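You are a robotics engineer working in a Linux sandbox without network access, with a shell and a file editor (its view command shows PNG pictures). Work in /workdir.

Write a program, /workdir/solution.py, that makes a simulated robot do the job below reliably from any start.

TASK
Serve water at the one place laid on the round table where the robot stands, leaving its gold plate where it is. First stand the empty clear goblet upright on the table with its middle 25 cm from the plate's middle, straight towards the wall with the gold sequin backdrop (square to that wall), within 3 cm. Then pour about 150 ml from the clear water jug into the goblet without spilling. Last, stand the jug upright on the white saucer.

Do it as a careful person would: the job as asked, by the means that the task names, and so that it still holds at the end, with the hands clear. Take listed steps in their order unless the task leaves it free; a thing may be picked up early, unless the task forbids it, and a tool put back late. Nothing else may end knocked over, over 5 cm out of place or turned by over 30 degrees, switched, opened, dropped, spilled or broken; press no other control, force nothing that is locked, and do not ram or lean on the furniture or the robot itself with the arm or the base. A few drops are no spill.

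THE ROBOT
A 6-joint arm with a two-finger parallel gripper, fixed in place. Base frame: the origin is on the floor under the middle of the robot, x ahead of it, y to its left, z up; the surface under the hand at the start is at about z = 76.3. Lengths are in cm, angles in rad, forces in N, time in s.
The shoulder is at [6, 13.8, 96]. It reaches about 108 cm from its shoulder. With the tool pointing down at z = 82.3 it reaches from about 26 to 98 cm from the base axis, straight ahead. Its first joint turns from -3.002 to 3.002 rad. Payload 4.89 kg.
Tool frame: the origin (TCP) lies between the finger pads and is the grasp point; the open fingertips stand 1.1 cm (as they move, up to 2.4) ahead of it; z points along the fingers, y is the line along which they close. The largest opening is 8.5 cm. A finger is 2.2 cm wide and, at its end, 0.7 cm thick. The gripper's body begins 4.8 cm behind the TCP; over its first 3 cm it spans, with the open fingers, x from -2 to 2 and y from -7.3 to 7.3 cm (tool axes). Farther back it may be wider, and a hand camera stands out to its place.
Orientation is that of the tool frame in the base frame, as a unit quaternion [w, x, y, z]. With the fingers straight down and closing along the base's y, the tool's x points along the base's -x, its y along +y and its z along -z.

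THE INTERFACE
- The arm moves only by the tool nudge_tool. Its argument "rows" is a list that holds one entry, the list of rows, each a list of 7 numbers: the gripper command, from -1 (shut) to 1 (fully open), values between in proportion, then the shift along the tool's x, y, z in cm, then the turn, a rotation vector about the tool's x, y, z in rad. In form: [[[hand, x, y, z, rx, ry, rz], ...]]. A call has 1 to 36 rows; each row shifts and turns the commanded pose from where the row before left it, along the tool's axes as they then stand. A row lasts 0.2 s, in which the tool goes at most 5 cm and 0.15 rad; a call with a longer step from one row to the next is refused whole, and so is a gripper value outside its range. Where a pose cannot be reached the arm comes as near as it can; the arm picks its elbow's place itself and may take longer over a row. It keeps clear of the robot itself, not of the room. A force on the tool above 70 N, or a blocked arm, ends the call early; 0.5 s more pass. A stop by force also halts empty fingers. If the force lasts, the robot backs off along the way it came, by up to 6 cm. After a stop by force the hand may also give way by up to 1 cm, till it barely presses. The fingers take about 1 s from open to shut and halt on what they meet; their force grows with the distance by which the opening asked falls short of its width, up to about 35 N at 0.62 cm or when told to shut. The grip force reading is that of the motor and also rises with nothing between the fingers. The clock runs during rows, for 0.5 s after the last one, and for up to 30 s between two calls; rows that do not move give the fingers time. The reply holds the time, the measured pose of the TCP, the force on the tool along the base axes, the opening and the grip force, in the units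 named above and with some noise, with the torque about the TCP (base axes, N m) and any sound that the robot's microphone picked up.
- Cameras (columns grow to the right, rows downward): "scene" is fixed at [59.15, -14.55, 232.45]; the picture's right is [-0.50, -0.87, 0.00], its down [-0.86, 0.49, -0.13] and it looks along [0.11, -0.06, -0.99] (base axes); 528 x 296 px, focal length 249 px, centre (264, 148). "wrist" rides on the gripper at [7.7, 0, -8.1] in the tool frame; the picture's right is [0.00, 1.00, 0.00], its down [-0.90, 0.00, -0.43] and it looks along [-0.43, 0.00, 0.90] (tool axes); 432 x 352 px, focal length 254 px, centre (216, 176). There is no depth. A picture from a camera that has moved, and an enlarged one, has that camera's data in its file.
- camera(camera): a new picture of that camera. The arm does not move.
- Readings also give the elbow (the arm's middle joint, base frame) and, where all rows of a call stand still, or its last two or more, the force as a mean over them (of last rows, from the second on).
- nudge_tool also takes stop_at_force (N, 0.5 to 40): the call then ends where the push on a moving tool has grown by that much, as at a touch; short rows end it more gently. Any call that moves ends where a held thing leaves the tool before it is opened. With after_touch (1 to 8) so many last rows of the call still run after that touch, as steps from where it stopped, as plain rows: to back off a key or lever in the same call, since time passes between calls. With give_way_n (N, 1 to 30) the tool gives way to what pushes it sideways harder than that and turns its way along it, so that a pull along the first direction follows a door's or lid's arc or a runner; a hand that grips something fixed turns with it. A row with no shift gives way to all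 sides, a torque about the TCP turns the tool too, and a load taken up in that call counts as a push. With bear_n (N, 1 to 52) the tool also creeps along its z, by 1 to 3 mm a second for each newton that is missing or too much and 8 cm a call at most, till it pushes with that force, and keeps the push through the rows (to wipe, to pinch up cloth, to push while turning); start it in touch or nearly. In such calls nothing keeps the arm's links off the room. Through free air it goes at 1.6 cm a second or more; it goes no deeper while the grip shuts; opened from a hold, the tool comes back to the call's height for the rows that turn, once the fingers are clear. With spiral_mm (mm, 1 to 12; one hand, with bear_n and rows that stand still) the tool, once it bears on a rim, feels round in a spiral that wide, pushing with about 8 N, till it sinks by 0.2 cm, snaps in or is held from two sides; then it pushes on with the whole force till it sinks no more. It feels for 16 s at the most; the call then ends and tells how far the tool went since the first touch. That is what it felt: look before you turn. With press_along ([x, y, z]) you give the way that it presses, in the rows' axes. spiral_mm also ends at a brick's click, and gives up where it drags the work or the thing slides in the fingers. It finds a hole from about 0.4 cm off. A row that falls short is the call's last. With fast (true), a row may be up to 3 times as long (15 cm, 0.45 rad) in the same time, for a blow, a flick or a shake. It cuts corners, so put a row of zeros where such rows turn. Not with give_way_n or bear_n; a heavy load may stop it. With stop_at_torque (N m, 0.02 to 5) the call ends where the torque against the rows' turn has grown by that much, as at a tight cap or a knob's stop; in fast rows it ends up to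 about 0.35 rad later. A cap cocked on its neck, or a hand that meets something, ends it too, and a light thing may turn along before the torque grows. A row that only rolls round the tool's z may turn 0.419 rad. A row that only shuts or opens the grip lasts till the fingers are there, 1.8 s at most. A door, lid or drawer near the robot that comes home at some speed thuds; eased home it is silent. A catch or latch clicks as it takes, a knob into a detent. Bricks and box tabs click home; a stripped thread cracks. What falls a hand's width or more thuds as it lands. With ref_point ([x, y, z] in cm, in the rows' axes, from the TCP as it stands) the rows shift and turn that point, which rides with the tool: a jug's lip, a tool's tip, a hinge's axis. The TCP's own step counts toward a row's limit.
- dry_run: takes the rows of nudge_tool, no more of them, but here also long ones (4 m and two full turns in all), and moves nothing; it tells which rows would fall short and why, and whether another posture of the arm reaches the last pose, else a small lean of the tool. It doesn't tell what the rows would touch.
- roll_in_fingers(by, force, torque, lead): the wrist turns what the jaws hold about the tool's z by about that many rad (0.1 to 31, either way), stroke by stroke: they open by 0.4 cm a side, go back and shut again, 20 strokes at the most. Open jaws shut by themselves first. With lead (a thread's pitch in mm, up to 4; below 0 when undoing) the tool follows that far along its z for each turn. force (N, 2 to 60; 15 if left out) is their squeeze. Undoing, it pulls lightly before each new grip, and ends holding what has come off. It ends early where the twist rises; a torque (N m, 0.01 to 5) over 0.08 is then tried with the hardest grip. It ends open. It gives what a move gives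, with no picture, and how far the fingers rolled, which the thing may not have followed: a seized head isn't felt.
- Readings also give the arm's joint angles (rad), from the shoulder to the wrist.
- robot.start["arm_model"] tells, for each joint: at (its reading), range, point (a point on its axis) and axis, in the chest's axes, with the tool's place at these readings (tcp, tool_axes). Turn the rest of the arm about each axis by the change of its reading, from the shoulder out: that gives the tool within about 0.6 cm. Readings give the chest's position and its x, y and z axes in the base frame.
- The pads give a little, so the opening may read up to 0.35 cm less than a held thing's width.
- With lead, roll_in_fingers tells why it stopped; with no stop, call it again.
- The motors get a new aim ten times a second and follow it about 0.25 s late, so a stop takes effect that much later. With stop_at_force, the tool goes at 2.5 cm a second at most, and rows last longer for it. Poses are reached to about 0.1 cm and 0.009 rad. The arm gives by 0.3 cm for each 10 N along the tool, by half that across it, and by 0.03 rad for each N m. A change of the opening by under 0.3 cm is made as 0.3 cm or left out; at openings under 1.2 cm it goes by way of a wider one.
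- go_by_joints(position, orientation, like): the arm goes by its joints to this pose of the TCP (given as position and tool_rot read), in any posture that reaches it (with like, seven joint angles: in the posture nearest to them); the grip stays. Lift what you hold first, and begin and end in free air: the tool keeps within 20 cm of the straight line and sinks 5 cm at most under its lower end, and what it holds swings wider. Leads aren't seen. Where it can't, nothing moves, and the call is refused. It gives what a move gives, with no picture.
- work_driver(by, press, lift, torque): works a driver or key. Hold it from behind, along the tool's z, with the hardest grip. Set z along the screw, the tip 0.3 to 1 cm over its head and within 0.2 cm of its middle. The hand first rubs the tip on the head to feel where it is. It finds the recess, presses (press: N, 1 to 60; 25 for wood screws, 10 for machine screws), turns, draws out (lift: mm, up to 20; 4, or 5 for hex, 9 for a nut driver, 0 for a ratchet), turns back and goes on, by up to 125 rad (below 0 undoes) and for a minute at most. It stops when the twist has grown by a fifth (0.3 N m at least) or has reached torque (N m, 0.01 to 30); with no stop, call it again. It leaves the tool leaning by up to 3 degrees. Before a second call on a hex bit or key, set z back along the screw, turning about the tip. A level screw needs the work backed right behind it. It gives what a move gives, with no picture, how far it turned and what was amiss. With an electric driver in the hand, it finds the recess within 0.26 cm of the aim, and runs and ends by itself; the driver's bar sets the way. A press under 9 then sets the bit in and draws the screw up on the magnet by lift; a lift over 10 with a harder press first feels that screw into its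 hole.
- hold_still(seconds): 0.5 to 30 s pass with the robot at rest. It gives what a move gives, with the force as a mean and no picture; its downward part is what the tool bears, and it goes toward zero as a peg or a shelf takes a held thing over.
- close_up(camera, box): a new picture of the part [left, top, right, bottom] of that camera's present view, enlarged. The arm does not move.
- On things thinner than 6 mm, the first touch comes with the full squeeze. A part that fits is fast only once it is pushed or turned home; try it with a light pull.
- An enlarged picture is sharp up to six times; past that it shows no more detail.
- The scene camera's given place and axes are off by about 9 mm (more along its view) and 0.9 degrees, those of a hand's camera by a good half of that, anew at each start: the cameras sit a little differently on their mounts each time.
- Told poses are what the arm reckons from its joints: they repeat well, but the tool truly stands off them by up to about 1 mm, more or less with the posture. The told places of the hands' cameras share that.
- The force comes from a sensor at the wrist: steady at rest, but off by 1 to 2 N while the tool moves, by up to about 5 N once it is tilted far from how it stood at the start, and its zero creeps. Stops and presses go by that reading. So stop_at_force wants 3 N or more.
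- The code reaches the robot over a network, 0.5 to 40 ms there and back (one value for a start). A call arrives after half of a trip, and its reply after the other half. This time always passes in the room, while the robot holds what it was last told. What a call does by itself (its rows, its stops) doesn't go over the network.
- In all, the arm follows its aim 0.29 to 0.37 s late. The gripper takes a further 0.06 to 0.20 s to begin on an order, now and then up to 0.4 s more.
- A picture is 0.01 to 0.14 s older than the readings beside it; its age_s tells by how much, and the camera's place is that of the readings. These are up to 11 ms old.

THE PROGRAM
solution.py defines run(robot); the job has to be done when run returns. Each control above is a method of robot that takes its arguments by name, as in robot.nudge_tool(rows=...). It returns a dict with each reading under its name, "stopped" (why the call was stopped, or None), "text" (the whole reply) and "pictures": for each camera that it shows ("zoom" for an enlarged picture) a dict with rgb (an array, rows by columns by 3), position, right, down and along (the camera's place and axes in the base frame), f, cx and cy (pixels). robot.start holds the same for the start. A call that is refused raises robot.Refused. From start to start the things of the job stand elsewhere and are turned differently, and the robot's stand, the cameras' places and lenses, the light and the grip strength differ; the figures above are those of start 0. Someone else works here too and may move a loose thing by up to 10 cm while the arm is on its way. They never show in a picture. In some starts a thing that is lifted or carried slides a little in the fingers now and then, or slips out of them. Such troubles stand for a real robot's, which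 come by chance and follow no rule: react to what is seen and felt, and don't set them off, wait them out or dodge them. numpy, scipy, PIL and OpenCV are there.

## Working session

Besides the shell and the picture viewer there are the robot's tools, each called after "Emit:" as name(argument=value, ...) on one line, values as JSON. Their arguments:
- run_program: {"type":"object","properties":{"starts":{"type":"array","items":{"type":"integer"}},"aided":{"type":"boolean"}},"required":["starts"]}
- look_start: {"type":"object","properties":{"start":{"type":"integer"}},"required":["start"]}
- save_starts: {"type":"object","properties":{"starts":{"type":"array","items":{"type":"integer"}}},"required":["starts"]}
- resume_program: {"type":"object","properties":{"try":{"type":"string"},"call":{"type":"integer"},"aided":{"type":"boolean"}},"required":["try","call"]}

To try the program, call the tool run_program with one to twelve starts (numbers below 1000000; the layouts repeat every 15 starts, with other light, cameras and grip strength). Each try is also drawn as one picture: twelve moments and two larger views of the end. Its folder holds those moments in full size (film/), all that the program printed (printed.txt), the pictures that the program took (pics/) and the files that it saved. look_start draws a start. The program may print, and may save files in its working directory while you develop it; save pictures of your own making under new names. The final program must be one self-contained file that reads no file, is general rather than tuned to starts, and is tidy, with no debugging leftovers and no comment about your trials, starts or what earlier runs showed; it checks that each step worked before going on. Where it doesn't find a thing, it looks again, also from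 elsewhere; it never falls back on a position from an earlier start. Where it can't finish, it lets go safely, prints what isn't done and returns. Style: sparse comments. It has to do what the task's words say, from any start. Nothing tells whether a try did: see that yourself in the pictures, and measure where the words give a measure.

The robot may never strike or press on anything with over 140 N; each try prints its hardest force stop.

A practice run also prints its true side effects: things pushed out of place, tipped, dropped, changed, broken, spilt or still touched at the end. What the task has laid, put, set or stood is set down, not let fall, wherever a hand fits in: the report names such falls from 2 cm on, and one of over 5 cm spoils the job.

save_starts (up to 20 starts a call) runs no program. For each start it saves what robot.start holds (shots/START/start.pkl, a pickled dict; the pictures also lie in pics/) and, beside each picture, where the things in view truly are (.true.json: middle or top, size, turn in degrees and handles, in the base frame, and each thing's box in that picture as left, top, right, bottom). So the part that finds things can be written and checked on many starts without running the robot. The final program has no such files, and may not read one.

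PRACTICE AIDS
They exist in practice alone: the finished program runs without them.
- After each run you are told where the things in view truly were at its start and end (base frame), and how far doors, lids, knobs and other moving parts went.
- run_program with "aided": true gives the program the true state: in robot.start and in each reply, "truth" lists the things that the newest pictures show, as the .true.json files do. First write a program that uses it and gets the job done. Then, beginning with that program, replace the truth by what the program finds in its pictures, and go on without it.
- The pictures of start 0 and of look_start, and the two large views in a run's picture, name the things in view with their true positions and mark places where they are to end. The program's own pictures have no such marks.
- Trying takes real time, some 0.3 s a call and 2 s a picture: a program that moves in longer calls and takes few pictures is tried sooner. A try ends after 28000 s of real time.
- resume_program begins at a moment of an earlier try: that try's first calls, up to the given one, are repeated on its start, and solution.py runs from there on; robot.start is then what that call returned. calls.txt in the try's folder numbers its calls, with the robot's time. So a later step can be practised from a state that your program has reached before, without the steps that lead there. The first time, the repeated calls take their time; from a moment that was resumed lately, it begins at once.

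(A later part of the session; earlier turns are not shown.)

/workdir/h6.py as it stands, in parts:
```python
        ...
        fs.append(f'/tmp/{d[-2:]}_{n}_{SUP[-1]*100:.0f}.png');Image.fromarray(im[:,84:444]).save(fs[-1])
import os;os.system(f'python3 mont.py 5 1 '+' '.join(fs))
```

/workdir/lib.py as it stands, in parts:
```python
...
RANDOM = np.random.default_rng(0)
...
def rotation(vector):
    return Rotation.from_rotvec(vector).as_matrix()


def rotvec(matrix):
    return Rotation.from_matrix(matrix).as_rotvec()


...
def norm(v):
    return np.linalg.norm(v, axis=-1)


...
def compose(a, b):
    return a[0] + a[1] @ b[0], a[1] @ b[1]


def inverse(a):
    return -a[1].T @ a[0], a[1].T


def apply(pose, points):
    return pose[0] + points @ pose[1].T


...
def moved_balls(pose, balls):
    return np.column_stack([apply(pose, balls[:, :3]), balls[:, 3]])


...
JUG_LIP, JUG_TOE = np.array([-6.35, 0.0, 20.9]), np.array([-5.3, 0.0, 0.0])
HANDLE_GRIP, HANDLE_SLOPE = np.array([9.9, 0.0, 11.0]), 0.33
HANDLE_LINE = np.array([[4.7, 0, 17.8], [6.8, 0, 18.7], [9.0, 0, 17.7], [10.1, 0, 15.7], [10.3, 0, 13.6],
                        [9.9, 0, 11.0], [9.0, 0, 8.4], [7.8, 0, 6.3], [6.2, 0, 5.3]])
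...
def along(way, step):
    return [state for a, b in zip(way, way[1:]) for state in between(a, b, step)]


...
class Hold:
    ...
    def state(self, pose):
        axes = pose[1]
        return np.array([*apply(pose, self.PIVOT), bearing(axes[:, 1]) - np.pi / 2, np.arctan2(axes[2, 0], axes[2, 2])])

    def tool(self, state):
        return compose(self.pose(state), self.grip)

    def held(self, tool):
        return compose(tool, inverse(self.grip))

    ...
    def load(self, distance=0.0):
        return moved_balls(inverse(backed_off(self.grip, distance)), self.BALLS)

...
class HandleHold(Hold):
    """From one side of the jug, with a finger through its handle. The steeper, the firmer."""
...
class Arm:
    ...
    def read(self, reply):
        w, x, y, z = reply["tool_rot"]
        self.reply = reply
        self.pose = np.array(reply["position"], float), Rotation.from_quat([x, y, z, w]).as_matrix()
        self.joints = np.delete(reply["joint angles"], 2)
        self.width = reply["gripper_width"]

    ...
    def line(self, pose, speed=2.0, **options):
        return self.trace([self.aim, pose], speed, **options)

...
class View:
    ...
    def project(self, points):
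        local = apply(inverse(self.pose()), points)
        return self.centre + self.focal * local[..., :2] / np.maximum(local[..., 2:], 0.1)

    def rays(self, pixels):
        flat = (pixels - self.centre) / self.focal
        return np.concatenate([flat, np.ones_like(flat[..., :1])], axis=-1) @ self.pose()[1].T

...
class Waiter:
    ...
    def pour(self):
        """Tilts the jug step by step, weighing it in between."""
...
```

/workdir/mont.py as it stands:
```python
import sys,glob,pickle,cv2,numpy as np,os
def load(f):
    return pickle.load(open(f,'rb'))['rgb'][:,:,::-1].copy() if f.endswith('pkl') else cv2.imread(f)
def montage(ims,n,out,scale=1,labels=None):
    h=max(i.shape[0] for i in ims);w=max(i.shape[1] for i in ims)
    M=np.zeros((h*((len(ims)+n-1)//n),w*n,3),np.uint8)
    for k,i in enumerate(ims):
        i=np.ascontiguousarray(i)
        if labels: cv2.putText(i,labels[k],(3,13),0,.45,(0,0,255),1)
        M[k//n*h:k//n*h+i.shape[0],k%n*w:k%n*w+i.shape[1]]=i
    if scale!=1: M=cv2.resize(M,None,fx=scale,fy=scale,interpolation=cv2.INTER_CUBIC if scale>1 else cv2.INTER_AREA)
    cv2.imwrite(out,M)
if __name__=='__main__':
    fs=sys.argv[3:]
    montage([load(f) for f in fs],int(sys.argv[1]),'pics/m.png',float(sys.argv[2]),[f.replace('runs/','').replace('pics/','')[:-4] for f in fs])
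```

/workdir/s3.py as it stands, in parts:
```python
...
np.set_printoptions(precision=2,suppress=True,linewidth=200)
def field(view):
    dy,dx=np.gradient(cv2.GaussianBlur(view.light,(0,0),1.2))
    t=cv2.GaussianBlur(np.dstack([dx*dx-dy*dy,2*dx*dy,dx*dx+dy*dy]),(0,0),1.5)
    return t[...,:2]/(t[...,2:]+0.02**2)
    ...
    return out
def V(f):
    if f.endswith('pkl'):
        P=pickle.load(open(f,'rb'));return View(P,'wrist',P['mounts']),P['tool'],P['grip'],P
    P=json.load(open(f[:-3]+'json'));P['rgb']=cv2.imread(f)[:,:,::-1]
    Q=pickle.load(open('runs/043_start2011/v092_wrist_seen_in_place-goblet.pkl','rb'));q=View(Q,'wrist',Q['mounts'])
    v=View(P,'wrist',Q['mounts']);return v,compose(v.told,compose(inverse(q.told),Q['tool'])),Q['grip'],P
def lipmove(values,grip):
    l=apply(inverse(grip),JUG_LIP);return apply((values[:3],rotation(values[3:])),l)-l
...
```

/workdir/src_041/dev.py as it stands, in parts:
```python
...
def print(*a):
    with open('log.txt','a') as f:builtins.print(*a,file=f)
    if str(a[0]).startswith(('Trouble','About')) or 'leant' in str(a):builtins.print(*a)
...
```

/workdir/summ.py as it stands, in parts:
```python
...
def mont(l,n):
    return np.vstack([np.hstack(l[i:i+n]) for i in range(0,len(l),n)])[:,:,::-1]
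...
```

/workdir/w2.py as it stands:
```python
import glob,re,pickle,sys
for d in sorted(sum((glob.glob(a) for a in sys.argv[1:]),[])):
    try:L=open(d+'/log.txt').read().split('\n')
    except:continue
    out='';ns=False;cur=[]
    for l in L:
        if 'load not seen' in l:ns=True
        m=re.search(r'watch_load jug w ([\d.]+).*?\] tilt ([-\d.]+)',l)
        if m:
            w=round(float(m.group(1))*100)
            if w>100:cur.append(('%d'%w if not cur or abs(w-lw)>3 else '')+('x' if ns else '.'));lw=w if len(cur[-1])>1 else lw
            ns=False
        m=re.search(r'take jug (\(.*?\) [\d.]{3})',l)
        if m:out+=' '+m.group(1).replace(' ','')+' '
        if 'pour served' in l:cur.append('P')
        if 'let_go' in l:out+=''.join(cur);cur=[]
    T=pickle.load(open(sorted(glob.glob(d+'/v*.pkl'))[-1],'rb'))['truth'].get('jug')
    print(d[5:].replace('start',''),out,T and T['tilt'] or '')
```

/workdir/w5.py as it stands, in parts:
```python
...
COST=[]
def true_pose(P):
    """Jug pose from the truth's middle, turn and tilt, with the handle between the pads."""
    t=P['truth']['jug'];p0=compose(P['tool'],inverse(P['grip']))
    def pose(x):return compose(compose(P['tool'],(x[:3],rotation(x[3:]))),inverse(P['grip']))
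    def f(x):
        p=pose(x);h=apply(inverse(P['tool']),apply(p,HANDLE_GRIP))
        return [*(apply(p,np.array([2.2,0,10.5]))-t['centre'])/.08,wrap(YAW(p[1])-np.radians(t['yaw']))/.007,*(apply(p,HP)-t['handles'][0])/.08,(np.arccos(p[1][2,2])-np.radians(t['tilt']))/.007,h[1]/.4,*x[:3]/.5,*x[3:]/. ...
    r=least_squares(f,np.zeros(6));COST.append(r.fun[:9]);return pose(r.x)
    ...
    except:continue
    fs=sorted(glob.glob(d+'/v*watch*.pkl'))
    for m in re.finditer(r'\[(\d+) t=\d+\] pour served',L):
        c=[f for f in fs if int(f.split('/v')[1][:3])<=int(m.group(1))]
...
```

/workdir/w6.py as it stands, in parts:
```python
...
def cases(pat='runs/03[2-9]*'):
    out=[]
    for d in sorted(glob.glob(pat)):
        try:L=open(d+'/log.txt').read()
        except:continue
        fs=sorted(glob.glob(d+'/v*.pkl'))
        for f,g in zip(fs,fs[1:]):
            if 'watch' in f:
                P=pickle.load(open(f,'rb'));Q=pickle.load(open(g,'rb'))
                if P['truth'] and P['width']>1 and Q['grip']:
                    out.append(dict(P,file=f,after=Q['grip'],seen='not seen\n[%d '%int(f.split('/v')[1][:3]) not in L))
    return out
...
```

```bash
cd /workdir && python3 - <<'E'
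s=open('s3.py').read()
a=s.index('def field');b=s.index('def V(f)')
s=s[:a]+'''import os
OPT=dict(s1=0.8,s2=1.0,eps=0.012,pen=0.01,n=500,body=1.0,gap=14,crest=1)
OPT.update(eval('dict(%s)'%os.environ.get('OPT','')))
def tensor(view):
    dy,dx=np.gradient(cv2.GaussianBlur(view.light,(0,0),OPT['s1']))
    return cv2.GaussianBlur(np.dstack([dx*dx-dy*dy,2*dx*dy,dx*dx+dy*dy]),(0,0),OPT['s2'])
def field(view):
    t=tensor(view)
    return t[...,:2]/(t[...,2:]+OPT['eps']**2)
HB=np.column_stack([along(HANDLE_LINE,0.5),np.full(len(along(HANDLE_LINE,0.5)),1.4)])
BODY=np.array(along(np.array([[0,0,5.5,6.0],[0,0,8.5,5.8],[0,0,16,4.9],[0,0,20,5.0]]),1.))
def marks(view,tool,grip):
    px=np.mgrid[2:view.size[0]:2,2:view.size[1]:2].reshape(2,-1).T
    tip=view.project(apply(tool,np.array([1.3,0,2.4])))
    aside=np.abs(px[:,0]-tip[0])
    px=px[(px[:,1]<tip[1]+0.6*np.maximum(aside-50,0))|(aside<OPT['gap'])]
    eye=view.pose()[0];rays=view.rays(px);rays/=norm(rays)[:,None]
    def cast(B):
        balls=moved_balls(compose(tool,inverse(grip)),B)
        depth=np.maximum(rays@(balls[:,:3]-eye).T,0)
        gap=np.sqrt(norm(balls[:,:3]-eye)**2-depth**2)-balls[:,3]
        return gap.min(axis=1),depth[np.arange(len(rays)),gap.argmin(axis=1)]
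    (hg,hd),(bg,bd)=cast(HB),cast(BODY)
    d=np.where(hg<0,hd,bd)
    F=field(view)[px[:,1],px[:,0]]
    ok=np.flatnonzero((hg<0)|(np.abs(bg)<OPT['body']))
    ok=RANDOM.permutation(ok)[:2000]
    return apply(inverse(tool),eye+rays[ok]*d[ok,None]),F[ok],px[ok]
def track(pts,F,view,tool):
    G=field(view)
    doubt=np.array([0.4,0.03,0.9,0.02,0.1,0.02]);values=np.zeros(6)
    F=F-F.mean(axis=0);cam=compose(inverse(view.pose()),tool);pts=np.float32(pts)
    def score(g,G):
        loc=np.float32(apply(cam,g[:,:3]))[:,None]+pts@np.float32(cam[1]@rotation(g[:,3:])).transpose(0,2,1)
        s=cv2.remap(G,np.float32(view.centre)+np.float32(view.focal)*loc[...,:2]/np.maximum(loc[...,2:],.1),None,cv2.INTER_LINEAR).reshape(len(g),-1)
        return s@F.ravel()/(norm(s)*norm(F.ravel())+1e-6)
    out=[score(values[None],G)[0]];best=[]
    for spreads in((0.1,0.03),(1,0.3,0.1,0.03)):
        values=np.zeros(6)
        for spread in spreads:
            g=values+spread*doubt*RANDOM.normal(size=(OPT['n'] if spread>.2 else 200,6));g[0]=values
            s=score(g,cv2.GaussianBlur(G,(0,0),3*spread+.1))*np.exp(-OPT['pen']*norm(g/doubt)**2);values=g[s.argmax()]
        best.append((s.max(),values))
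    return out+[*best[0],*max(best,key=lambda b:b[0])]
'''+s[b:]
open('s3.py','w').write(s)
E
python3 s3.py
cat > s4.py <<'E'
import os
os.environ['OMP_NUM_THREADS']='1';os.environ['OPENBLAS_NUM_THREADS']='1'
from s3 import *
import w5,multiprocessing as mp
cv2.setNumThreads(0)
if not os.path.exists('tg.pkl'):
    TG={}
    for s in pickle.load(open('seqs.pkl','rb')):
        for f in s:
            P=pickle.load(open(f,'rb'))
            if f[5:8]>='028' and P['truth']:
                g=compose(inverse(w5.true_pose(P)),P['tool'])
                if norm(w5.COST[-1])<4:TG[f]=g
    pickle.dump(TG,open('tg.pkl','wb'))
TG=pickle.load(open('tg.pkl','rb'))
S=[[f for f in s if f in TG] for s in pickle.load(open('seqs.pkl','rb'))]
def tl(f,p=JUG_LIP):return apply(inverse(TG[f]),p)
def job(ab):
    a,b=ab
    va,ta,g,P=V(a);vb,tb,g2,Q=V(b)
    pts,F,px=marks(va,ta,g);o=track(pts,F,vb,tb)
    return a,b,len(pts),o,lipmove(o[-1],g),tl(b)-tl(a),tl(b,HANDLE_GRIP)-tl(a,HANDLE_GRIP),g[1][2,0]>0
same=[ab for s in S for ab in zip(s,s[1:])]
fs=list(TG);rng=np.random.default_rng(1)
cross=[(a,b) for a in fs for b in fs if norm(rotvec(TG[a][1].T@TG[b][1]))<.25 and (tl(b)-tl(a))[2]>1.3 and norm(tl(b)-tl(a))<2.6 and (tl(b,HANDLE_GRIP)-tl(a,HANDLE_GRIP))[2]>.8]
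cross=sum(([c[i] for i in rng.permutation(len(c))[:35]] for c in([x for x in cross if (TG[x[0]][1][2,0]>0)==u] for u in(0,1))),[])
if __name__=='__main__':
  for name,pairs in(('same',same),('cross',cross)):
    R=mp.Pool().map(job,pairs)
    pickle.dump(R,open(f's4{name}.pkl','wb'))
    for up in(True,False):
        r=[x for x in R if x[7]==up]
        if r:print(name,up,len(r),'score',100*np.percentile([x[3][3] for x in r],[0,5,50,95]),'near',100*np.percentile([x[3][1] for x in r],[0,5,50,95,100]),'err',np.percentile([norm(x[4]-x[5]) for x in r],[50,90,97,100]),'est',np.percentile([norm(x[4]) for x in r],[0,10,50,90,97,100]))
    if 'v' in sys.argv:
      for a,b,n,o,l,t,h,up in R:
        if norm(l-t)>.9 or name=='same' and (norm(t)>.9 or norm(l)>.8):print(a[5:23],b[5:23],up,n,100*np.array([o[0],o[1],o[3]]),l,t,h)
E
time python3 s4.py v
```

```text
085_wrist.png 091_wrist.png 2000 [np.float32(0.12539448), np.float64(0.20758961746047738), array([ 0.01,  0.  ,  0.12, -0.  ,  0.03,  0.  ]), np.float64(0.4577813345242642), array([ 0.17,  0.  ,  1.75,  0.02, -0.08,  0.01])] [0.35 0.11 2.31]
091_wrist.png 299_wrist.png 2000 [np.float32(0.60838807), np.float64(0.6237109104950653), array([ 0.02, -0.  ,  0.03,  0.  ,  0.  ,  0.  ]), np.float64(0.6237840004984586), array([0.  , 0.01, 0.04, 0.  , 0.  , 0.  ])] [-0.02  0.02  0.06]
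299_wrist.png 304_wrist.png 2000 [np.float32(0.64674854), np.float64(0.6536471731917565), array([ 0.01, -0.  , -0.01,  0.  , -0.  ,  0.  ]), np.float64(0.6537180949450674), array([0.01, 0.  , 0.01, 0.  , 0.  , 0.  ])] [0.   0.01 0.04]
381_wrist.png 386_wrist.png 2000 [np.float32(0.4127822), np.float64(0.42756160929182474), array([ 0.05,  0.  ,  0.03, -0.  ,  0.01,  0.  ]), np.float64(0.4737352545430474), array([-0.09,  0.01, -0.13, -0.02, -0.08,  0.02])] [-0.16 -0.06 -0.47]
same True 97 score [32.9 42.8 64.7 94. ] near [13.4 37.5 64.4 94.  98.9] err [0.2 0.4 0.8 1. ] est [0.  0.  0.1 0.3 0.7 1.6]
same False 175 score [39.2 46.6 64.9 93. ] near [20.9 43.7 64.7 93.  96.1] err [0.3 0.6 0.9 2.3] est [0.  0.  0.1 0.5 0.7 1.1]
028_start23/v164_w 028_start23/v169_w True 2000 [20.6 32.2 52.5] [-0.1 -0.   0.7] [ 0.5 -0.   1.4] [-0.1 -0.   0.7]
028_start29/v062_w 028_start29/v067_w True 2000 [10.3 13.4 34.5] [-0.4 -0.   1.6] [-0.   0.   0.8] [-0.2  0.   0.6]
028_start4/v074_wr 028_start4/v169_wr False 2000 [33.5 39.  64.5] [-0.6  0.1  0.3] [-1.1  0.2  0.5] [0.6 0.  0. ]
029_start4/v092_wr 029_start4/v096_wr False 2000 [43.1 47.4 47.9] [0.1 0.  0.5] [ 0.6  0.  -0.6] [-0.1 -0.1  0.1]
029_start4/v098_wr 029_start4/v102_wr False 2000 [38.6 42.4 46.6] [-0.8  0.1  0.3] [-0.3  0.2 -0.2] [0.3 0.1 0.3]
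029_start9/v088_wr 029_start9/v093_wr False 2000 [55.  56.4 56.6] [-0.4 -0.   0.6] [ 0.3 -0.1 -0.3] [-0.  -0.   0.1]
033_start12/v190_w 033_start12/v340_w False 2000 [37.8 41.9 50.8] [-0.6 -0.   0.1] [-1.   0.1  0.8] [0.2 0.  0. ]
033_start3/v207_wr 033_start3/v350_wr True 2000 [43.2 49.3 54.2] [ 0.7  0.  -0.4] [0.8 0.1 0.1] [-0.4  0.  -0. ]
039_start14/v301_w 039_start14/v476_w False 2000 [44.5 46.1 47.5] [-1.  -0.   0.4] [-0.  -0.  -0.1] [-0.  -0.   0.1]
039_start4/v305_wr 039_start4/v467_wr False 2000 [18.7 20.9 39.2] [ 0.2  0.1 -0.2] [-0.3  0.2  0.8] [0.5 0.1 0.1]
040_start3/v072_wr 040_start3/v234_wr False 2000 [35.2 39.7 46.4] [-0.5 -0.   0.4] [ 1.3 -0.2 -1. ] [ 0.1 -0.   0.5]
040_start8/v076_wr 040_start8/v255_wr True 2000 [15.  28.9 32.9] [-0.1  0.   0.4] [0.3 0.1 1.1] [-0.3  0.  -0.4]
cross True 35 score [18.6 20.8 27.2 41.5] near [ 0.8  2.8 12.1 22.  24.1] err [1.1 3.4 3.9 4.8] est [0.2 0.8 1.6 2.2 2.6 2.6]
cross False 35 score [36.  38.8 42.6 49.8] near [15.6 18.5 33.4 45.  49.4] err [1.6 2.3 2.5 2.5] est [0.1 0.3 0.8 1.3 1.5 1.7]
036_start6/v314_wr 028_start20/v146_w False 2000 [23.4 27.  40.8] [ 0.2 -0.1  0.5] [-1.  -0.   1.8] [-0.1 -0.1  1. ]
028_start4/v173_wr 028_start20/v251_w False 2000 [13.1 15.6 40.9] [ 0.3 -0.1  0.1] [-1.4  0.   1.8] [-0.6  0.   0.9]
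036_start6/v314_wr 028_start20/v148_w False 2000 [26.4 30.6 42.8] [-0.2 -0.   0.9] [-1.  -0.   1.8] [-0.1 -0.1  1. ]
028_start4/v068_wr 028_start20/v148_w False 2000 [36.7 39.3 44.1] [-0.2  0.   0.2] [-2.   0.3  1.4] [ 0.4 -0.   1.3]
036_start7/v124_wr 028_start20/v148_w False 2000 [29.7 33.1 43.7] [-0.2  0.1  0.7] [-1.2  0.3  1.3] [0.8 0.  1.1]
028_start4/v181_wr 028_start20/v146_w False 2000 [17.3 22.8 41.1] [ 0.1 -0.1 -0.1] [-1.4 -0.1  2. ] [-0.6 -0.   0.8]
036_start6/v169_wr 028_start20/v263_w False 2000 [35.9 40.7 46.1] [-0.9  0.1  0.9] [-1.3  0.1  2. ] [0.2 0.  1.5]
028_start4/v179_wr 028_start20/v261_w False 2000 [19.6 24.1 42.6] [-0.  -0.1  1.1] [-0.8 -0.1  2. ] [-0.6  0.   1.3]
028_start4/v066_wr 028_start20/v257_w False 2000 [32.3 34.8 42. ] [-0.3  0.1  0.5] [-1.7  0.3  1.6] [ 0.4 -0.   1.7]
036_start6/v174_wr 028_start20/v263_w False 2000 [36.6 39.  43.3] [-0.6  0.   0.2] [-1.3  0.2  1.9] [0.2 0.  1.6]
036_start7/v124_wr 028_start20/v257_w False 2000 [29.2 32.3 41.7] [ 0.2 -0.   0.8] [-0.9  0.3  1.6] [0.8 0.  1.5]
039_start4/v066_wr 028_start20/v255_w False 2000 [29.6 33.7 42.6] [-0.3  0.1  0.8] [-1.4  0.4  1.3] [0.6 0.  1.9]
028_start4/v173_wr 028_start20/v257_w False 2000 [15.5 18.8 36. ] [ 0.4 -0.1  0.4] [-1.1 -0.   2. ] [-0.5 -0.   1.3]
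028_start4/v181_wr 028_start20/v255_w False 2000 [19.6 22.7 39.2] [ 0.2 -0.   0.3] [-1.1 -0.1  2.2] [-0.6 -0.   1.2]
028_start4/v068_wr 028_start20/v257_w False 2000 [30.1 34.3 42.1] [-0.4  0.1  0.7] [-1.7  0.3  1.6] [ 0.4 -0.   1.7]
039_start7/v071_wr 028_start20/v261_w False 2000 [21.8 26.  41.2] [0.2 0.1 0.5] [-1.4  0.2  2.1] [0.9 0.  1.7]
028_start20/v062_w 028_start20/v146_w False 2000 [38.5 41.9 48.5] [-0.1  0.1  0.8] [-1.3  0.2  2.2] [ 0.7 -0.   1.4]
028_start19/v175_w 028_start20/v142_w False 2000 [37.7 41.7 48.9] [-0.1  0.1  0.7] [-1.1  0.1  2.3] [ 0.5 -0.   1.5]
028_start4/v074_wr 028_start20/v261_w False 2000 [37.2 40.2 43.3] [-0.5  0.1  1.1] [-1.6  0.1  1.9] [0.1 0.  1.3]
028_start4/v173_wr 028_start20/v255_w False 2000 [14.3 17.7 38.3] [-0.6 -0.   1.1] [-1.1 -0.   2. ] [-0.6 -0.   1.3]
028_start4/v074_wr 028_start20/v263_w False 2000 [37.7 40.9 43.2] [-0.   0.1  0.6] [-1.6  0.1  1.9] [0.1 0.  1.3]
028_start4/v066_wr 028_start20/v255_w False 2000 [30.2 33.4 39.8] [-0.4  0.2  0.6] [-1.7  0.3  1.6] [ 0.4 -0.   1.7]
028_start20/v062_w 028_start20/v148_w False 2000 [39.  42.7 48.3] [0.1 0.1 0.4] [-1.3  0.2  2.2] [ 0.7 -0.   1.4]
036_start6/v314_wr 028_start20/v251_w False 2000 [25.3 29.7 39. ] [-0.3 -0.   0.9] [-1.   0.   1.9] [-0.2 -0.   1. ]
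028_start4/v062_wr 028_start20/v142_w False 2000 [40.7 43.6 50.8] [-0.6  0.2  0.4] [-1.8  0.3  1.4] [ 0.4 -0.   1.2]
028_start4/v173_wr 028_start20/v263_w False 2000 [17.5 20.5 40.7] [0.  0.  0.9] [-0.9 -0.   1.7] [-0.6  0.   1.4]
028_start4/v066_wr 028_start20/v148_w False 2000 [35.8 41.2 44.8] [-0.6  0.1  0.3] [-2.   0.3  1.4] [ 0.4 -0.   1.3]
028_start4/v181_wr 028_start20/v257_w False 2000 [17.8 20.6 40.5] [ 0.2 -0.1  0.7] [-1.1 -0.1  2.2] [-0.6 -0.   1.2]
036_start7/v124_wr 028_start20/v261_w False 2000 [28.  31.2 42.4] [0.3 0.1 0.4] [-0.7  0.3  1.3] [0.8 0.1 1.5]
036_start6/v353_wr 028_start20/v142_w False 2000 [31.8 34.8 45.5] [-0.7  0.1  0.7] [-1.6  0.3  1.6] [0.7 0.1 1.3]
039_start7/v289_wr 036_start7/v124_wr False 2000 [47.1 49.4 49.5] [-0.  -0.   0.1] [-1.2  0.1  1.3] [0.2 0.1 0.8]
028_start4/v066_wr 028_start20/v146_w False 2000 [36.4 39.6 44. ] [-0.3  0.1  0. ] [-2.   0.3  1.4] [ 0.4 -0.   1.3]
029_start0/v097_wr 028_start23/v169_w True 2000 [ 6.5 12.1 23.5] [-0.   0.   2.2] [0.7 0.2 1.3] [-0.1  0.1  1.3]
028_start23/v073_w 028_start23/v171_w True 2000 [17.2 19.4 45.4] [-0.2 -0.1  1.6] [ 0.8 -0.   2. ] [-0.2 -0.   1. ]
033_start9/v122_wr 028_start23/v177_w True 2000 [ 3.1  8.5 22.9] [ 0.7 -0.1  0.3] [0.6 0.2 2.1] [-0.4  0.   1.7]
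028_start24/v062_w 028_start23/v177_w True 2000 [ 3.8 11.5 24.8] [0.3 0.2 0.6] [0.5 0.2 2. ] [-0.3  0.   1.7]
028_start15/v170_w 028_start23/v177_w True 2000 [ 0.1 14.8 24.9] [-0.6  0.1 -1.5] [0.8 0.3 2.2] [-0.4  0.1  1.7]
029_start0/v107_wr 028_start23/v177_w True 2000 [-1.5  0.8 21. ] [-0.4 -0.  -1.1] [1.1 0.4 2.1] [-0.3  0.2  1.9]
029_start0/v090_wr 028_start23/v177_w True 2000 [-1.   3.5 22.4] [0.2 0.1 2.1] [1.1 0.3 2.3] [-0.3  0.1  1.8]
028_start15/v066_w 028_start23/v171_w True 2000 [16.  19.  26.6] [-0.4  0.1 -1. ] [0.5 0.2 1.4] [-0.2  0.1  1.1]
029_start0/v101_wr 028_start23/v177_w True 2000 [-0.7  4.6 20.3] [ 0.  -0.  -2.6] [1.1 0.3 2.1] [-0.3  0.1  1.9]
036_start14/v134_w 028_start23/v169_w True 2000 [ 7.2 14.4 27.5] [0.7 0.1 0.6] [0.6 0.1 1.9] [-0.1  0.   1.1]
036_start10/v126_w 028_start23/v175_w True 2000 [-1.5  1.3 21. ] [ 0.7 -0.1  1.3] [1.  0.1 2.4] [-0.   0.   1.8]
040_start0/v076_wr 028_start23/v175_w True 2000 [-0.4  4.4 18.6] [-0.9 -0.1 -1.3] [0.9 0.3 2.1] [-0.3  0.1  1.9]
033_start9/v168_wr 028_start23/v171_w True 2000 [ 4.  13.6 32.7] [-0.6 -0.   1.7] [0.8 0.1 1.9] [-0.3  0.   1. ]
039_start69/v299_w 028_start23/v171_w True 2000 [ 8.2 10.2 26.4] [-0.4 -0.1  1.7] [0.7 0.1 2.4] [-0.4  0.   1.5]
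028_start15/v071_w 028_start23/v175_w True 2000 [-1.6 14.3 25. ] [ 0.2  0.  -0.1] [1.  0.3 2.2] [-0.4  0.1  1.7]
028_start29/v163_w 028_start23/v177_w True 2000 [15.5 18.4 27.2] [-0.3 -0.   0.9] [0.5 0.1 1.8] [-0.3  0.   1. ]
033_start10/v130_w 028_start29/v168_w True 2000 [-3.5  7.2 33.8] [-0.1 -0.1  1.8] [1.2 0.2 1.5] [0.1 0.1 1.5]
037_start14/v067_w 028_start23/v171_w True 2000 [ 2.6 11.4 27.2] [0.9 0.2 0.5] [0.6 0.1 1.5] [-0.1 -0.   1.3]
036_start14/v390_w 028_start29/v170_w True 2000 [12.3 12.8 34.3] [1.9 0.1 1.7] [1.  0.1 2. ] [-0.1 -0.   1.4]
033_start9/v314_wr 028_start29/v168_w True 2000 [11.1 13.6 28.7] [-0.2 -0.   0.7] [1.  0.2 1.6] [-0.3  0.1  0.9]
033_start9/v314_wr 028_start29/v174_w True 2000 [10.2 11.7 31.7] [ 0.5 -0.  -1.4] [1.1 0.1 1.9] [-0.4  0.1  0.9]
real	0m33.717s
user	0m54.064s
sys	0m5.024s
```

```bash
cd /workdir && cat > s5.py <<'E'
from s4 import *
import glob
ims=[]
A=sys.argv[1:]
for a,b in zip(A[::2],A[1::2]):
    a,b=[glob.glob('runs/'+x+'*')[0] for x in(a,b)]
    va,ta,g,P=V(a);vb,tb,_,Q=V(b)
    pts,F,px=marks(va,ta,g);o=track(pts,F,vb,tb);print(a,b,len(pts),o,lipmove(o[-1],g),tl(b)-tl(a))
    ims.append(P['rgb'][:,:,::-1].copy());ims.append(Q['rgb'][:,:,::-1].copy())
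    im=np.uint8(255*np.dstack([norm(field(va)),norm(field(va)),norm(field(vb))]));ims.append(im)
    im=P['rgb'][:,:,::-1].copy();im[px[:,1],px[:,0]]=0,0,255;ims.append(im)
mont.montage(ims,4,'pics/m.png',1.15)
E
python3 s5.py 028_start20/v062 028_start20/v146 039_start14/v301 039_start14/v476 040_start3/v072 040_start3/v234
```

```text
runs/028_start20/v062_wrist_watch_load-jug.pkl runs/028_start20/v146_wrist_watch_load-jug.pkl 2000 [np.float32(0.40594247), np.float64(0.4365319679055228), array([ 0.1, -0. ,  0.2, -0. ,  0. , -0. ]), np.float64(0.46863504593066485), array([ 0.6, -0. ,  0.7,  0. ,  0.1, -0. ])] [-0.2  0.1  0.8] [-1.3  0.2  2.2]
runs/039_start14/v301_wrist_seen_in_place-goblet.pkl runs/039_start14/v476_wrist_seen_in_place-saucer.pkl 2000 [np.float32(0.43803516), np.float64(0.4546646343832768), array([ 0. ,  0. , -0.2, -0. ,  0. ,  0. ]), np.float64(0.46723876045243995), array([-0.2,  0. ,  0. , -0. ,  0.1,  0. ])] [-0.7 -0.   0.1] [-0.  -0.  -0.1]
runs/040_start3/v072_wrist_seen_in_place-goblet.pkl runs/040_start3/v234_wrist_seen_in_place-saucer.pkl 2000 [np.float32(0.34556404), np.float64(0.405797792480123), array([ 0.1,  0. ,  0. , -0. ,  0. ,  0. ]), np.float64(0.4731105079492977), array([ 0.3, -0. , -0. , -0. ,  0.1,  0. ])] [-0.3 -0.   0.2] [ 1.3 -0.2 -1. ]
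```

View /workdir/pics/m.png

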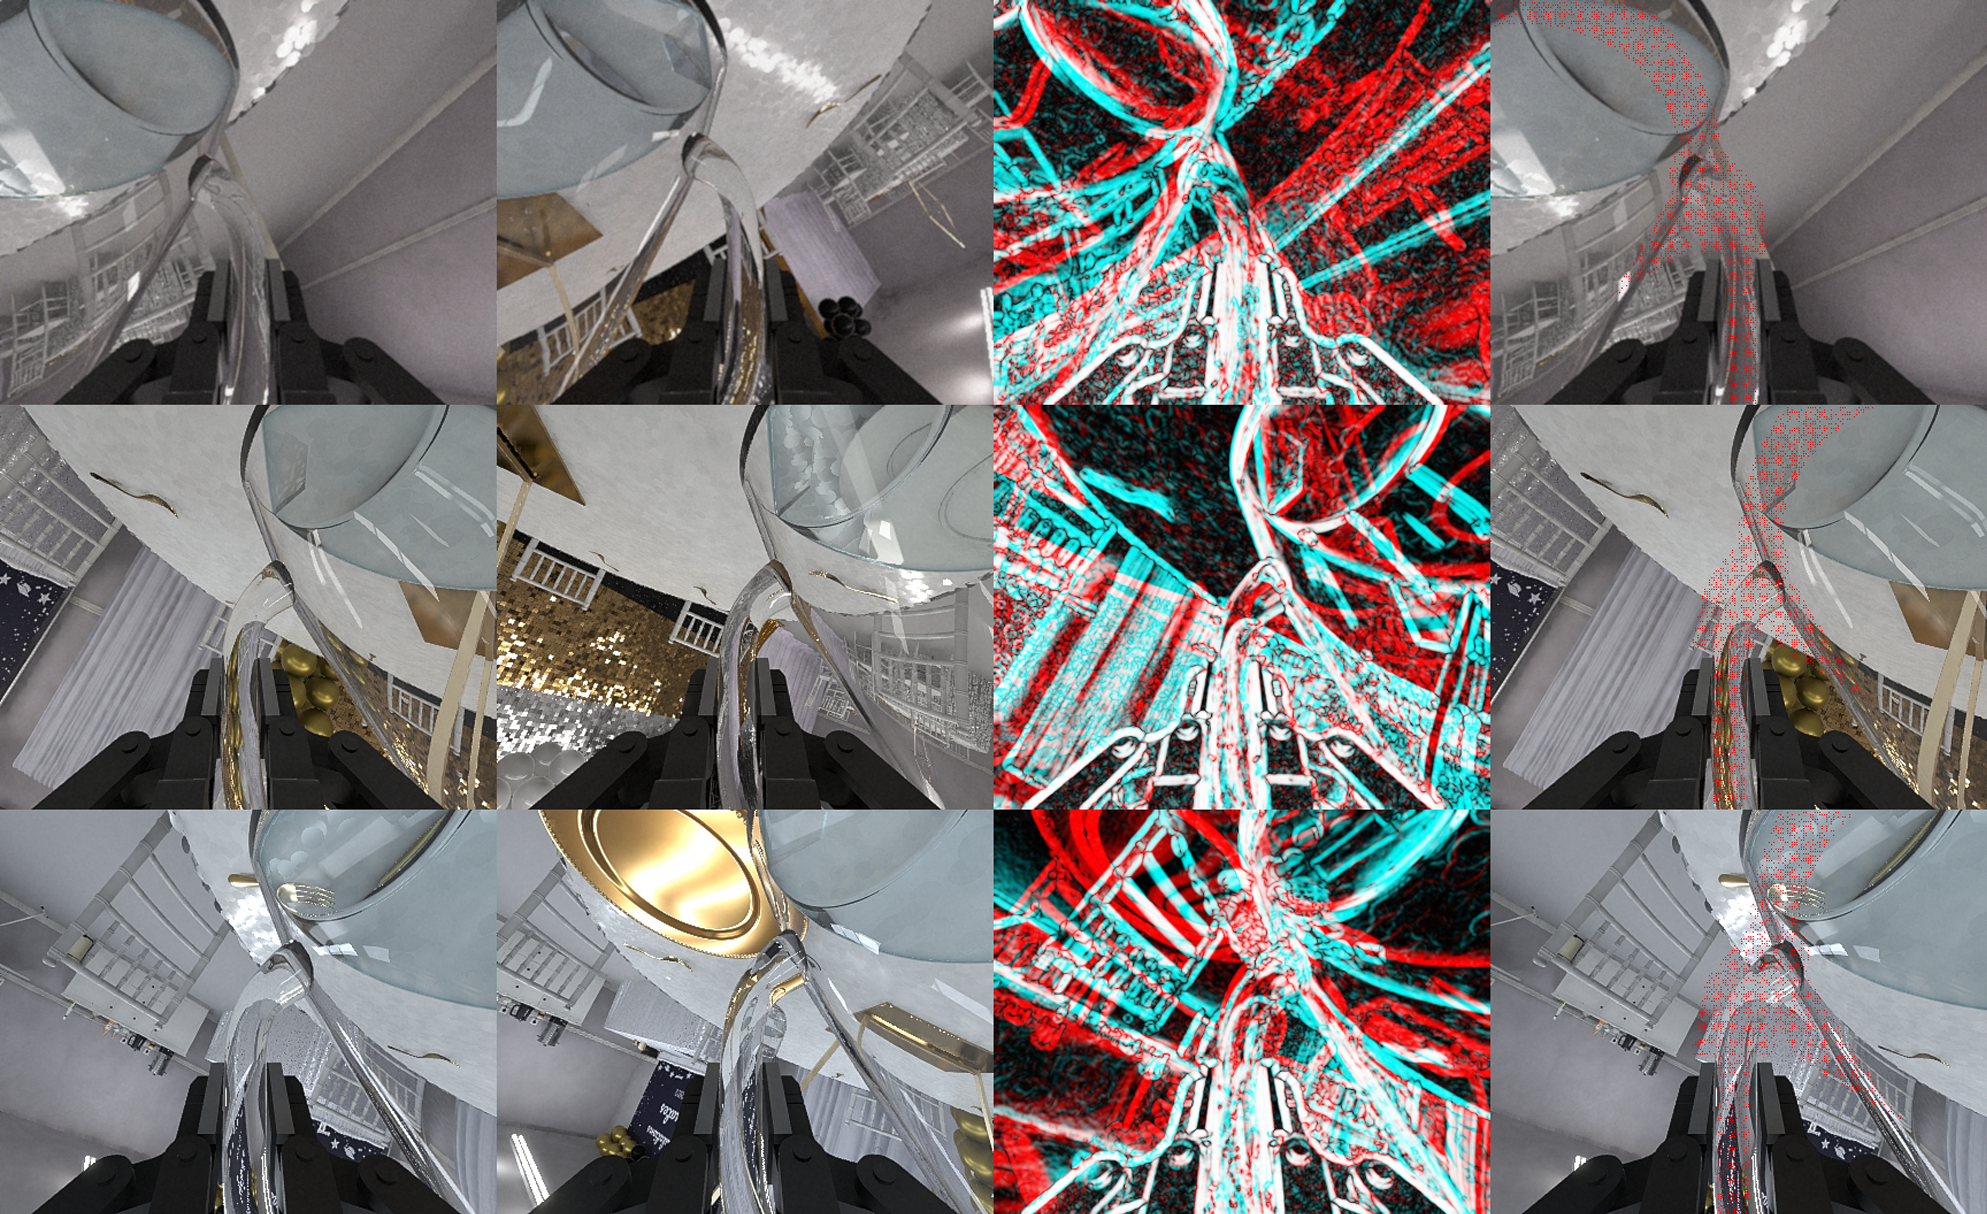

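```bash
cd /workdir && python3 w2.py 'runs/031*' 'runs/039*' 'runs/040*' 'runs/037*' 'runs/043*' 'runs/036*'; cat > s6.py <<'E'
import glob,sys,numpy as np,cv2
import mont
ims=[]
for d in sum((sorted(glob.glob(a)) for a in sys.argv[1:]),[]):
    try:A=np.load(d+'/pour.npy')
    except:continue
    A=A[A[:,0]==1];cut=np.flatnonzero(np.diff(A[:,1])>20)
    if len(cut):A=A[:cut[0]+1]
    im=np.full((300,480,3),255,np.uint8)
    t=(A[:,1]-A[0,1])/(A[-1,1]-A[0,1])*470+5
    for y in np.arange(-.7,.8,.1):cv2.line(im,(0,int(150-200*y)),(480,int(150-200*y)),(225,225,225))
    for k,c in zip((7,8,9),((0,0,255),(0,160,0),(255,0,0))):
        cv2.polylines(im,[np.int32(np.column_stack([t,150-200*(A[:,k]-A[:,k].mean())]))],False,c)
    cv2.putText(im,d[5:],(3,13),0,.45,(0,0,0));ims.append(im)
mont.montage(ims,4,'pics/m.png',1)
E
python3 s6.py 'runs/039*' 'runs/040*' 'runs/043*'
```

```text
031_20  (-1,3)0.7 144.xxxxxxxPxx 
031_32  (1,3)0.6 148..152.148.144...P.. 
031_35  (-1,3)0.7 144...xxx.P.. 
031_37  (-1,3)0.7 157..x151x143xxxP.. 
031_38  (1,3)0.6 145......P... 
031_39  (1,0)0.6 144.......P.. 
031_42  (1,3)0.7 144.....153. (1,3)0.7 147...... (1,3)0.7 147......141.P147.. 
031_44  (1,0)0.6 147.......P.. 
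031_45  (1,0)0.6 144.151......P.. 
031_46  (-1,0)0.7 144.....x.P.. 
031_49  (-1,3)0.7 148...xxx.P... 
031_52  (-1,3)0.7 151...143xxx.P.. 
036_1  (-1,0)0.9 143..... (-1,3)0.8 143........P... (-1,0)0.8 140... 2
036_10  (1,0)0.6 143..... 
036_11  (-1,3)0.8 143.... (-1,3)0.8 143..xxxxxP... (-1,0)0.8 143xxx 3
036_13  (1,3)0.6 144.... (1,3)0.8 144.......P... (1,0)0.8 144... 
036_14  (1,0)0.6 143.... (1,3)0.8 143...xxx.P... (1,0)0.8 143... 3
036_4  (-1,0)0.6 166.... (-1,3)0.6 155.159xx152x144xx.Pxx152. (-1,0)0.8 152.148.. 1
036_5  (-1,3)0.8 149.143... (-1,3)0.8 149.143..xx.Pxx. (-1,0)0.8 143xxx 3
036_6  (-1,3)0.6 144.... (-1,3)0.7 157...147....P... (-1,3)0.8 144... 2
036_7  (-1,3)0.9 143.... (-1,3)0.8 143......P... (-1,0)0.8 143... 2
036_8  (1,3)0.6 143.... (1,0)0.8 140...xxxxP... (1,0)0.8 143... 2
037_14  (1,0)0.6 143.......P.. 1
037_5  (-1,3)0.8 149.143...xx.Px. 
037_8  (1,3)0.6 143.......P.. 6
039_1  (-1,0)0.9 149...143....P. (-1,0)0.8 143.......P.. 1
039_11  (-1,3)0.8 143..xxxxxP.. (-1,3)0.8 143..xxxxxPx. 2
039_12  (1,3)0.8 144.140...144...P.. (-1,0)0.8 144.148... (-1,3)0.8 144.......P.. 2
039_14  (1,0)0.6 143......P.. (1,3)0.8 152.143......P.. 1
039_2  (1,3)0.8 140.......P.. (1,3)0.8 151.144..140....P.. 1
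039_4  (-1,3)0.6 155..xx144xx.P148x. (-1,3)0.7 181xx.166x159x144x155.P166.. 4
039_69  (1,0)0.6 144.......P.. (1,0)0.8 144...140...144.P.. 3
039_7  (-1,3)0.9 143......P.. (-1,3)0.8 156...150..143..P.. 3
040_0  (1,0)0.6 143......P.. 2
040_1  (-1,0)0.9 149...143.....P.. 2
040_14  (1,0)0.6 149....143...P.. 3
040_2  (1,3)0.8 144.......P.. 1
040_3  (1,3)0.8 143.xxxxxP.. 1
040_8  (1,0)0.6 143.151...160...P165... 1
043_2011  (-1,0)0.9 144..xxxxxP.. 1
```

View /workdir/pics/m.png

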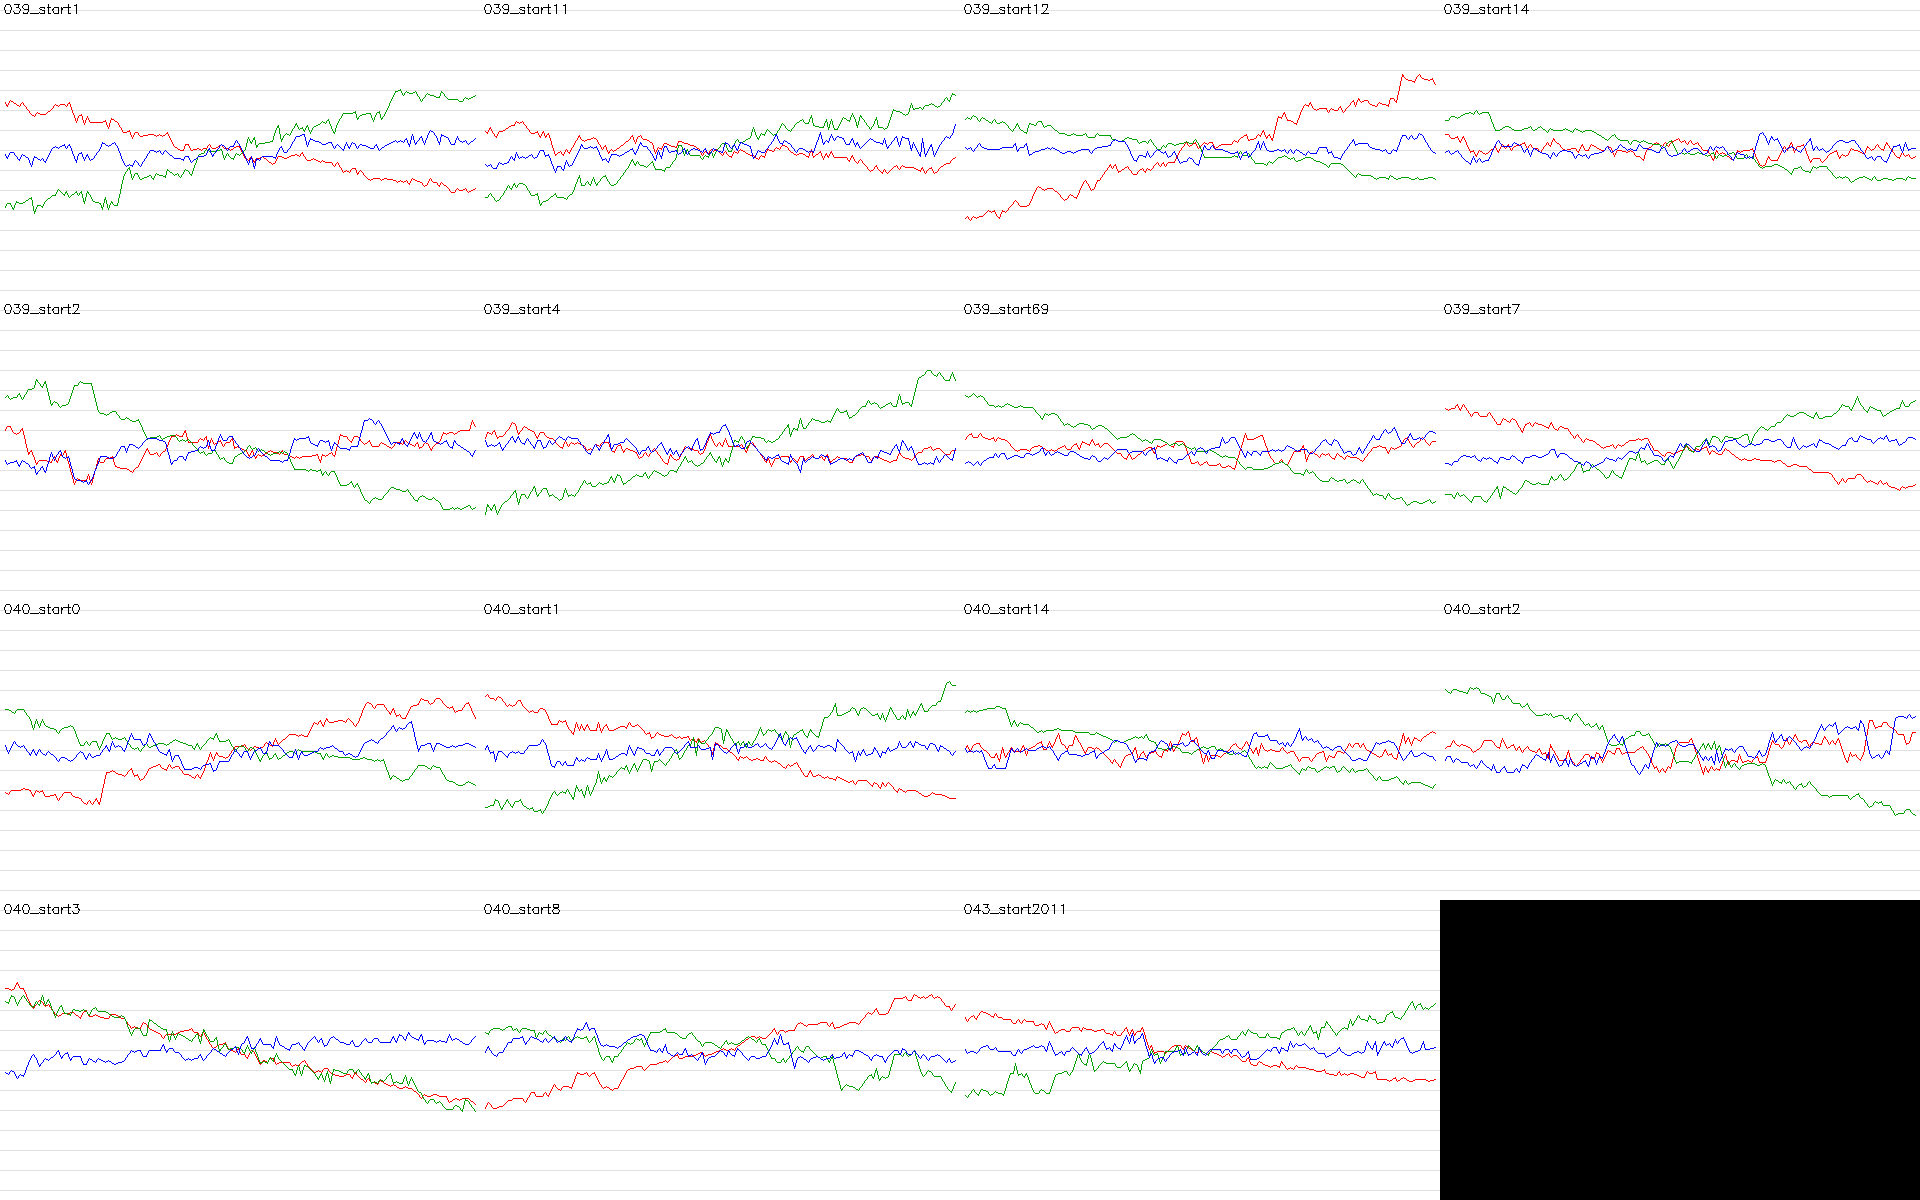

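```bash
cd /workdir && cat > s7.py <<'E'
import glob,sys,pickle,re
from lib import *
import mont
ims=[]
for d in sum((sorted(glob.glob(a)) for a in sys.argv[1:]),[]):
    try:A=np.load(d+'/pour.npy')
    except:continue
    A=A[A[:,0]==1];cut=np.flatnonzero(np.diff(A[:,1])>20)
    if len(cut):A=A[:cut[0]+1]
    n=int(re.search(r'\[(\d+) t=\d+\] pour served',open(d+'/log.txt').read()).group(1))
    P=pickle.load(open([f for f in sorted(glob.glob(d+'/v*watch*.pkl')) if int(f.split('/v')[1][:3])<=n][-1],'rb'))
    h=HandleHold(1,.6,0,1);h.grip=P['grip'];s=h.state(h.held(P['tool']))
    Rs=np.array([h.tool(np.array([*s[:4],t]))[1] for t in A[:,2]-A[0,2]+A[0,3]])
    F=A[:,4:7];T=A[:,7:10]
    ts=lambda L:np.einsum('nij,ni->nj',Rs,T+L*np.cross(Rs[:,:,2],F))
    seg=np.split(np.arange(len(A)),np.flatnonzero(np.diff(A[:,2])>.004)+1)
    Ls=np.arange(0,.3,.005);c=[np.diff([ts(L)[g].mean(0) for g in seg[:-4]],2,axis=0).std() for L in Ls];L=Ls[np.argmin(c)]
    print(d,L,round(c[0],3),round(min(c),3))
    X=ts(.145)
    im=np.full((300,480,3),255,np.uint8)
    t=(A[:,1]-A[0,1])/(A[-1,1]-A[0,1])*470+5
    for y in np.arange(-.7,.8,.1):cv2.line(im,(0,int(150-200*y)),(480,int(150-200*y)),(225,225,225))
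    for k,c in zip((0,1,2),((0,0,255),(0,160,0),(255,0,0))):
        cv2.polylines(im,[np.int32(np.column_stack([t,150-200*(X[:,k]-X[:,k].mean())]))],False,c)
    cv2.putText(im,d[5:],(3,13),0,.45,(0,0,0));ims.append(im)
mont.montage(ims,4,'pics/m.png',.8)
E
python3 s7.py 'runs/039*' 'runs/040*' 'runs/043*'
```

```text
runs/039_start1 0.145 0.083 0.019
runs/039_start11 0.125 0.08 0.025
runs/039_start12 0.11 0.06 0.018
runs/039_start14 0.145 0.062 0.015
runs/039_start2 0.13 0.111 0.035
runs/039_start4 0.125 0.054 0.023
runs/039_start69 0.14 0.076 0.015
runs/039_start7 0.13 0.055 0.017
runs/040_start0 0.14 0.071 0.024
runs/040_start1 0.135 0.058 0.022
runs/040_start14 0.145 0.075 0.023
runs/040_start2 0.145 0.112 0.021
runs/040_start3 0.135 0.04 0.024
runs/040_start8 0.135 0.082 0.023
runs/043_start2011 0.155 0.067 0.029
```

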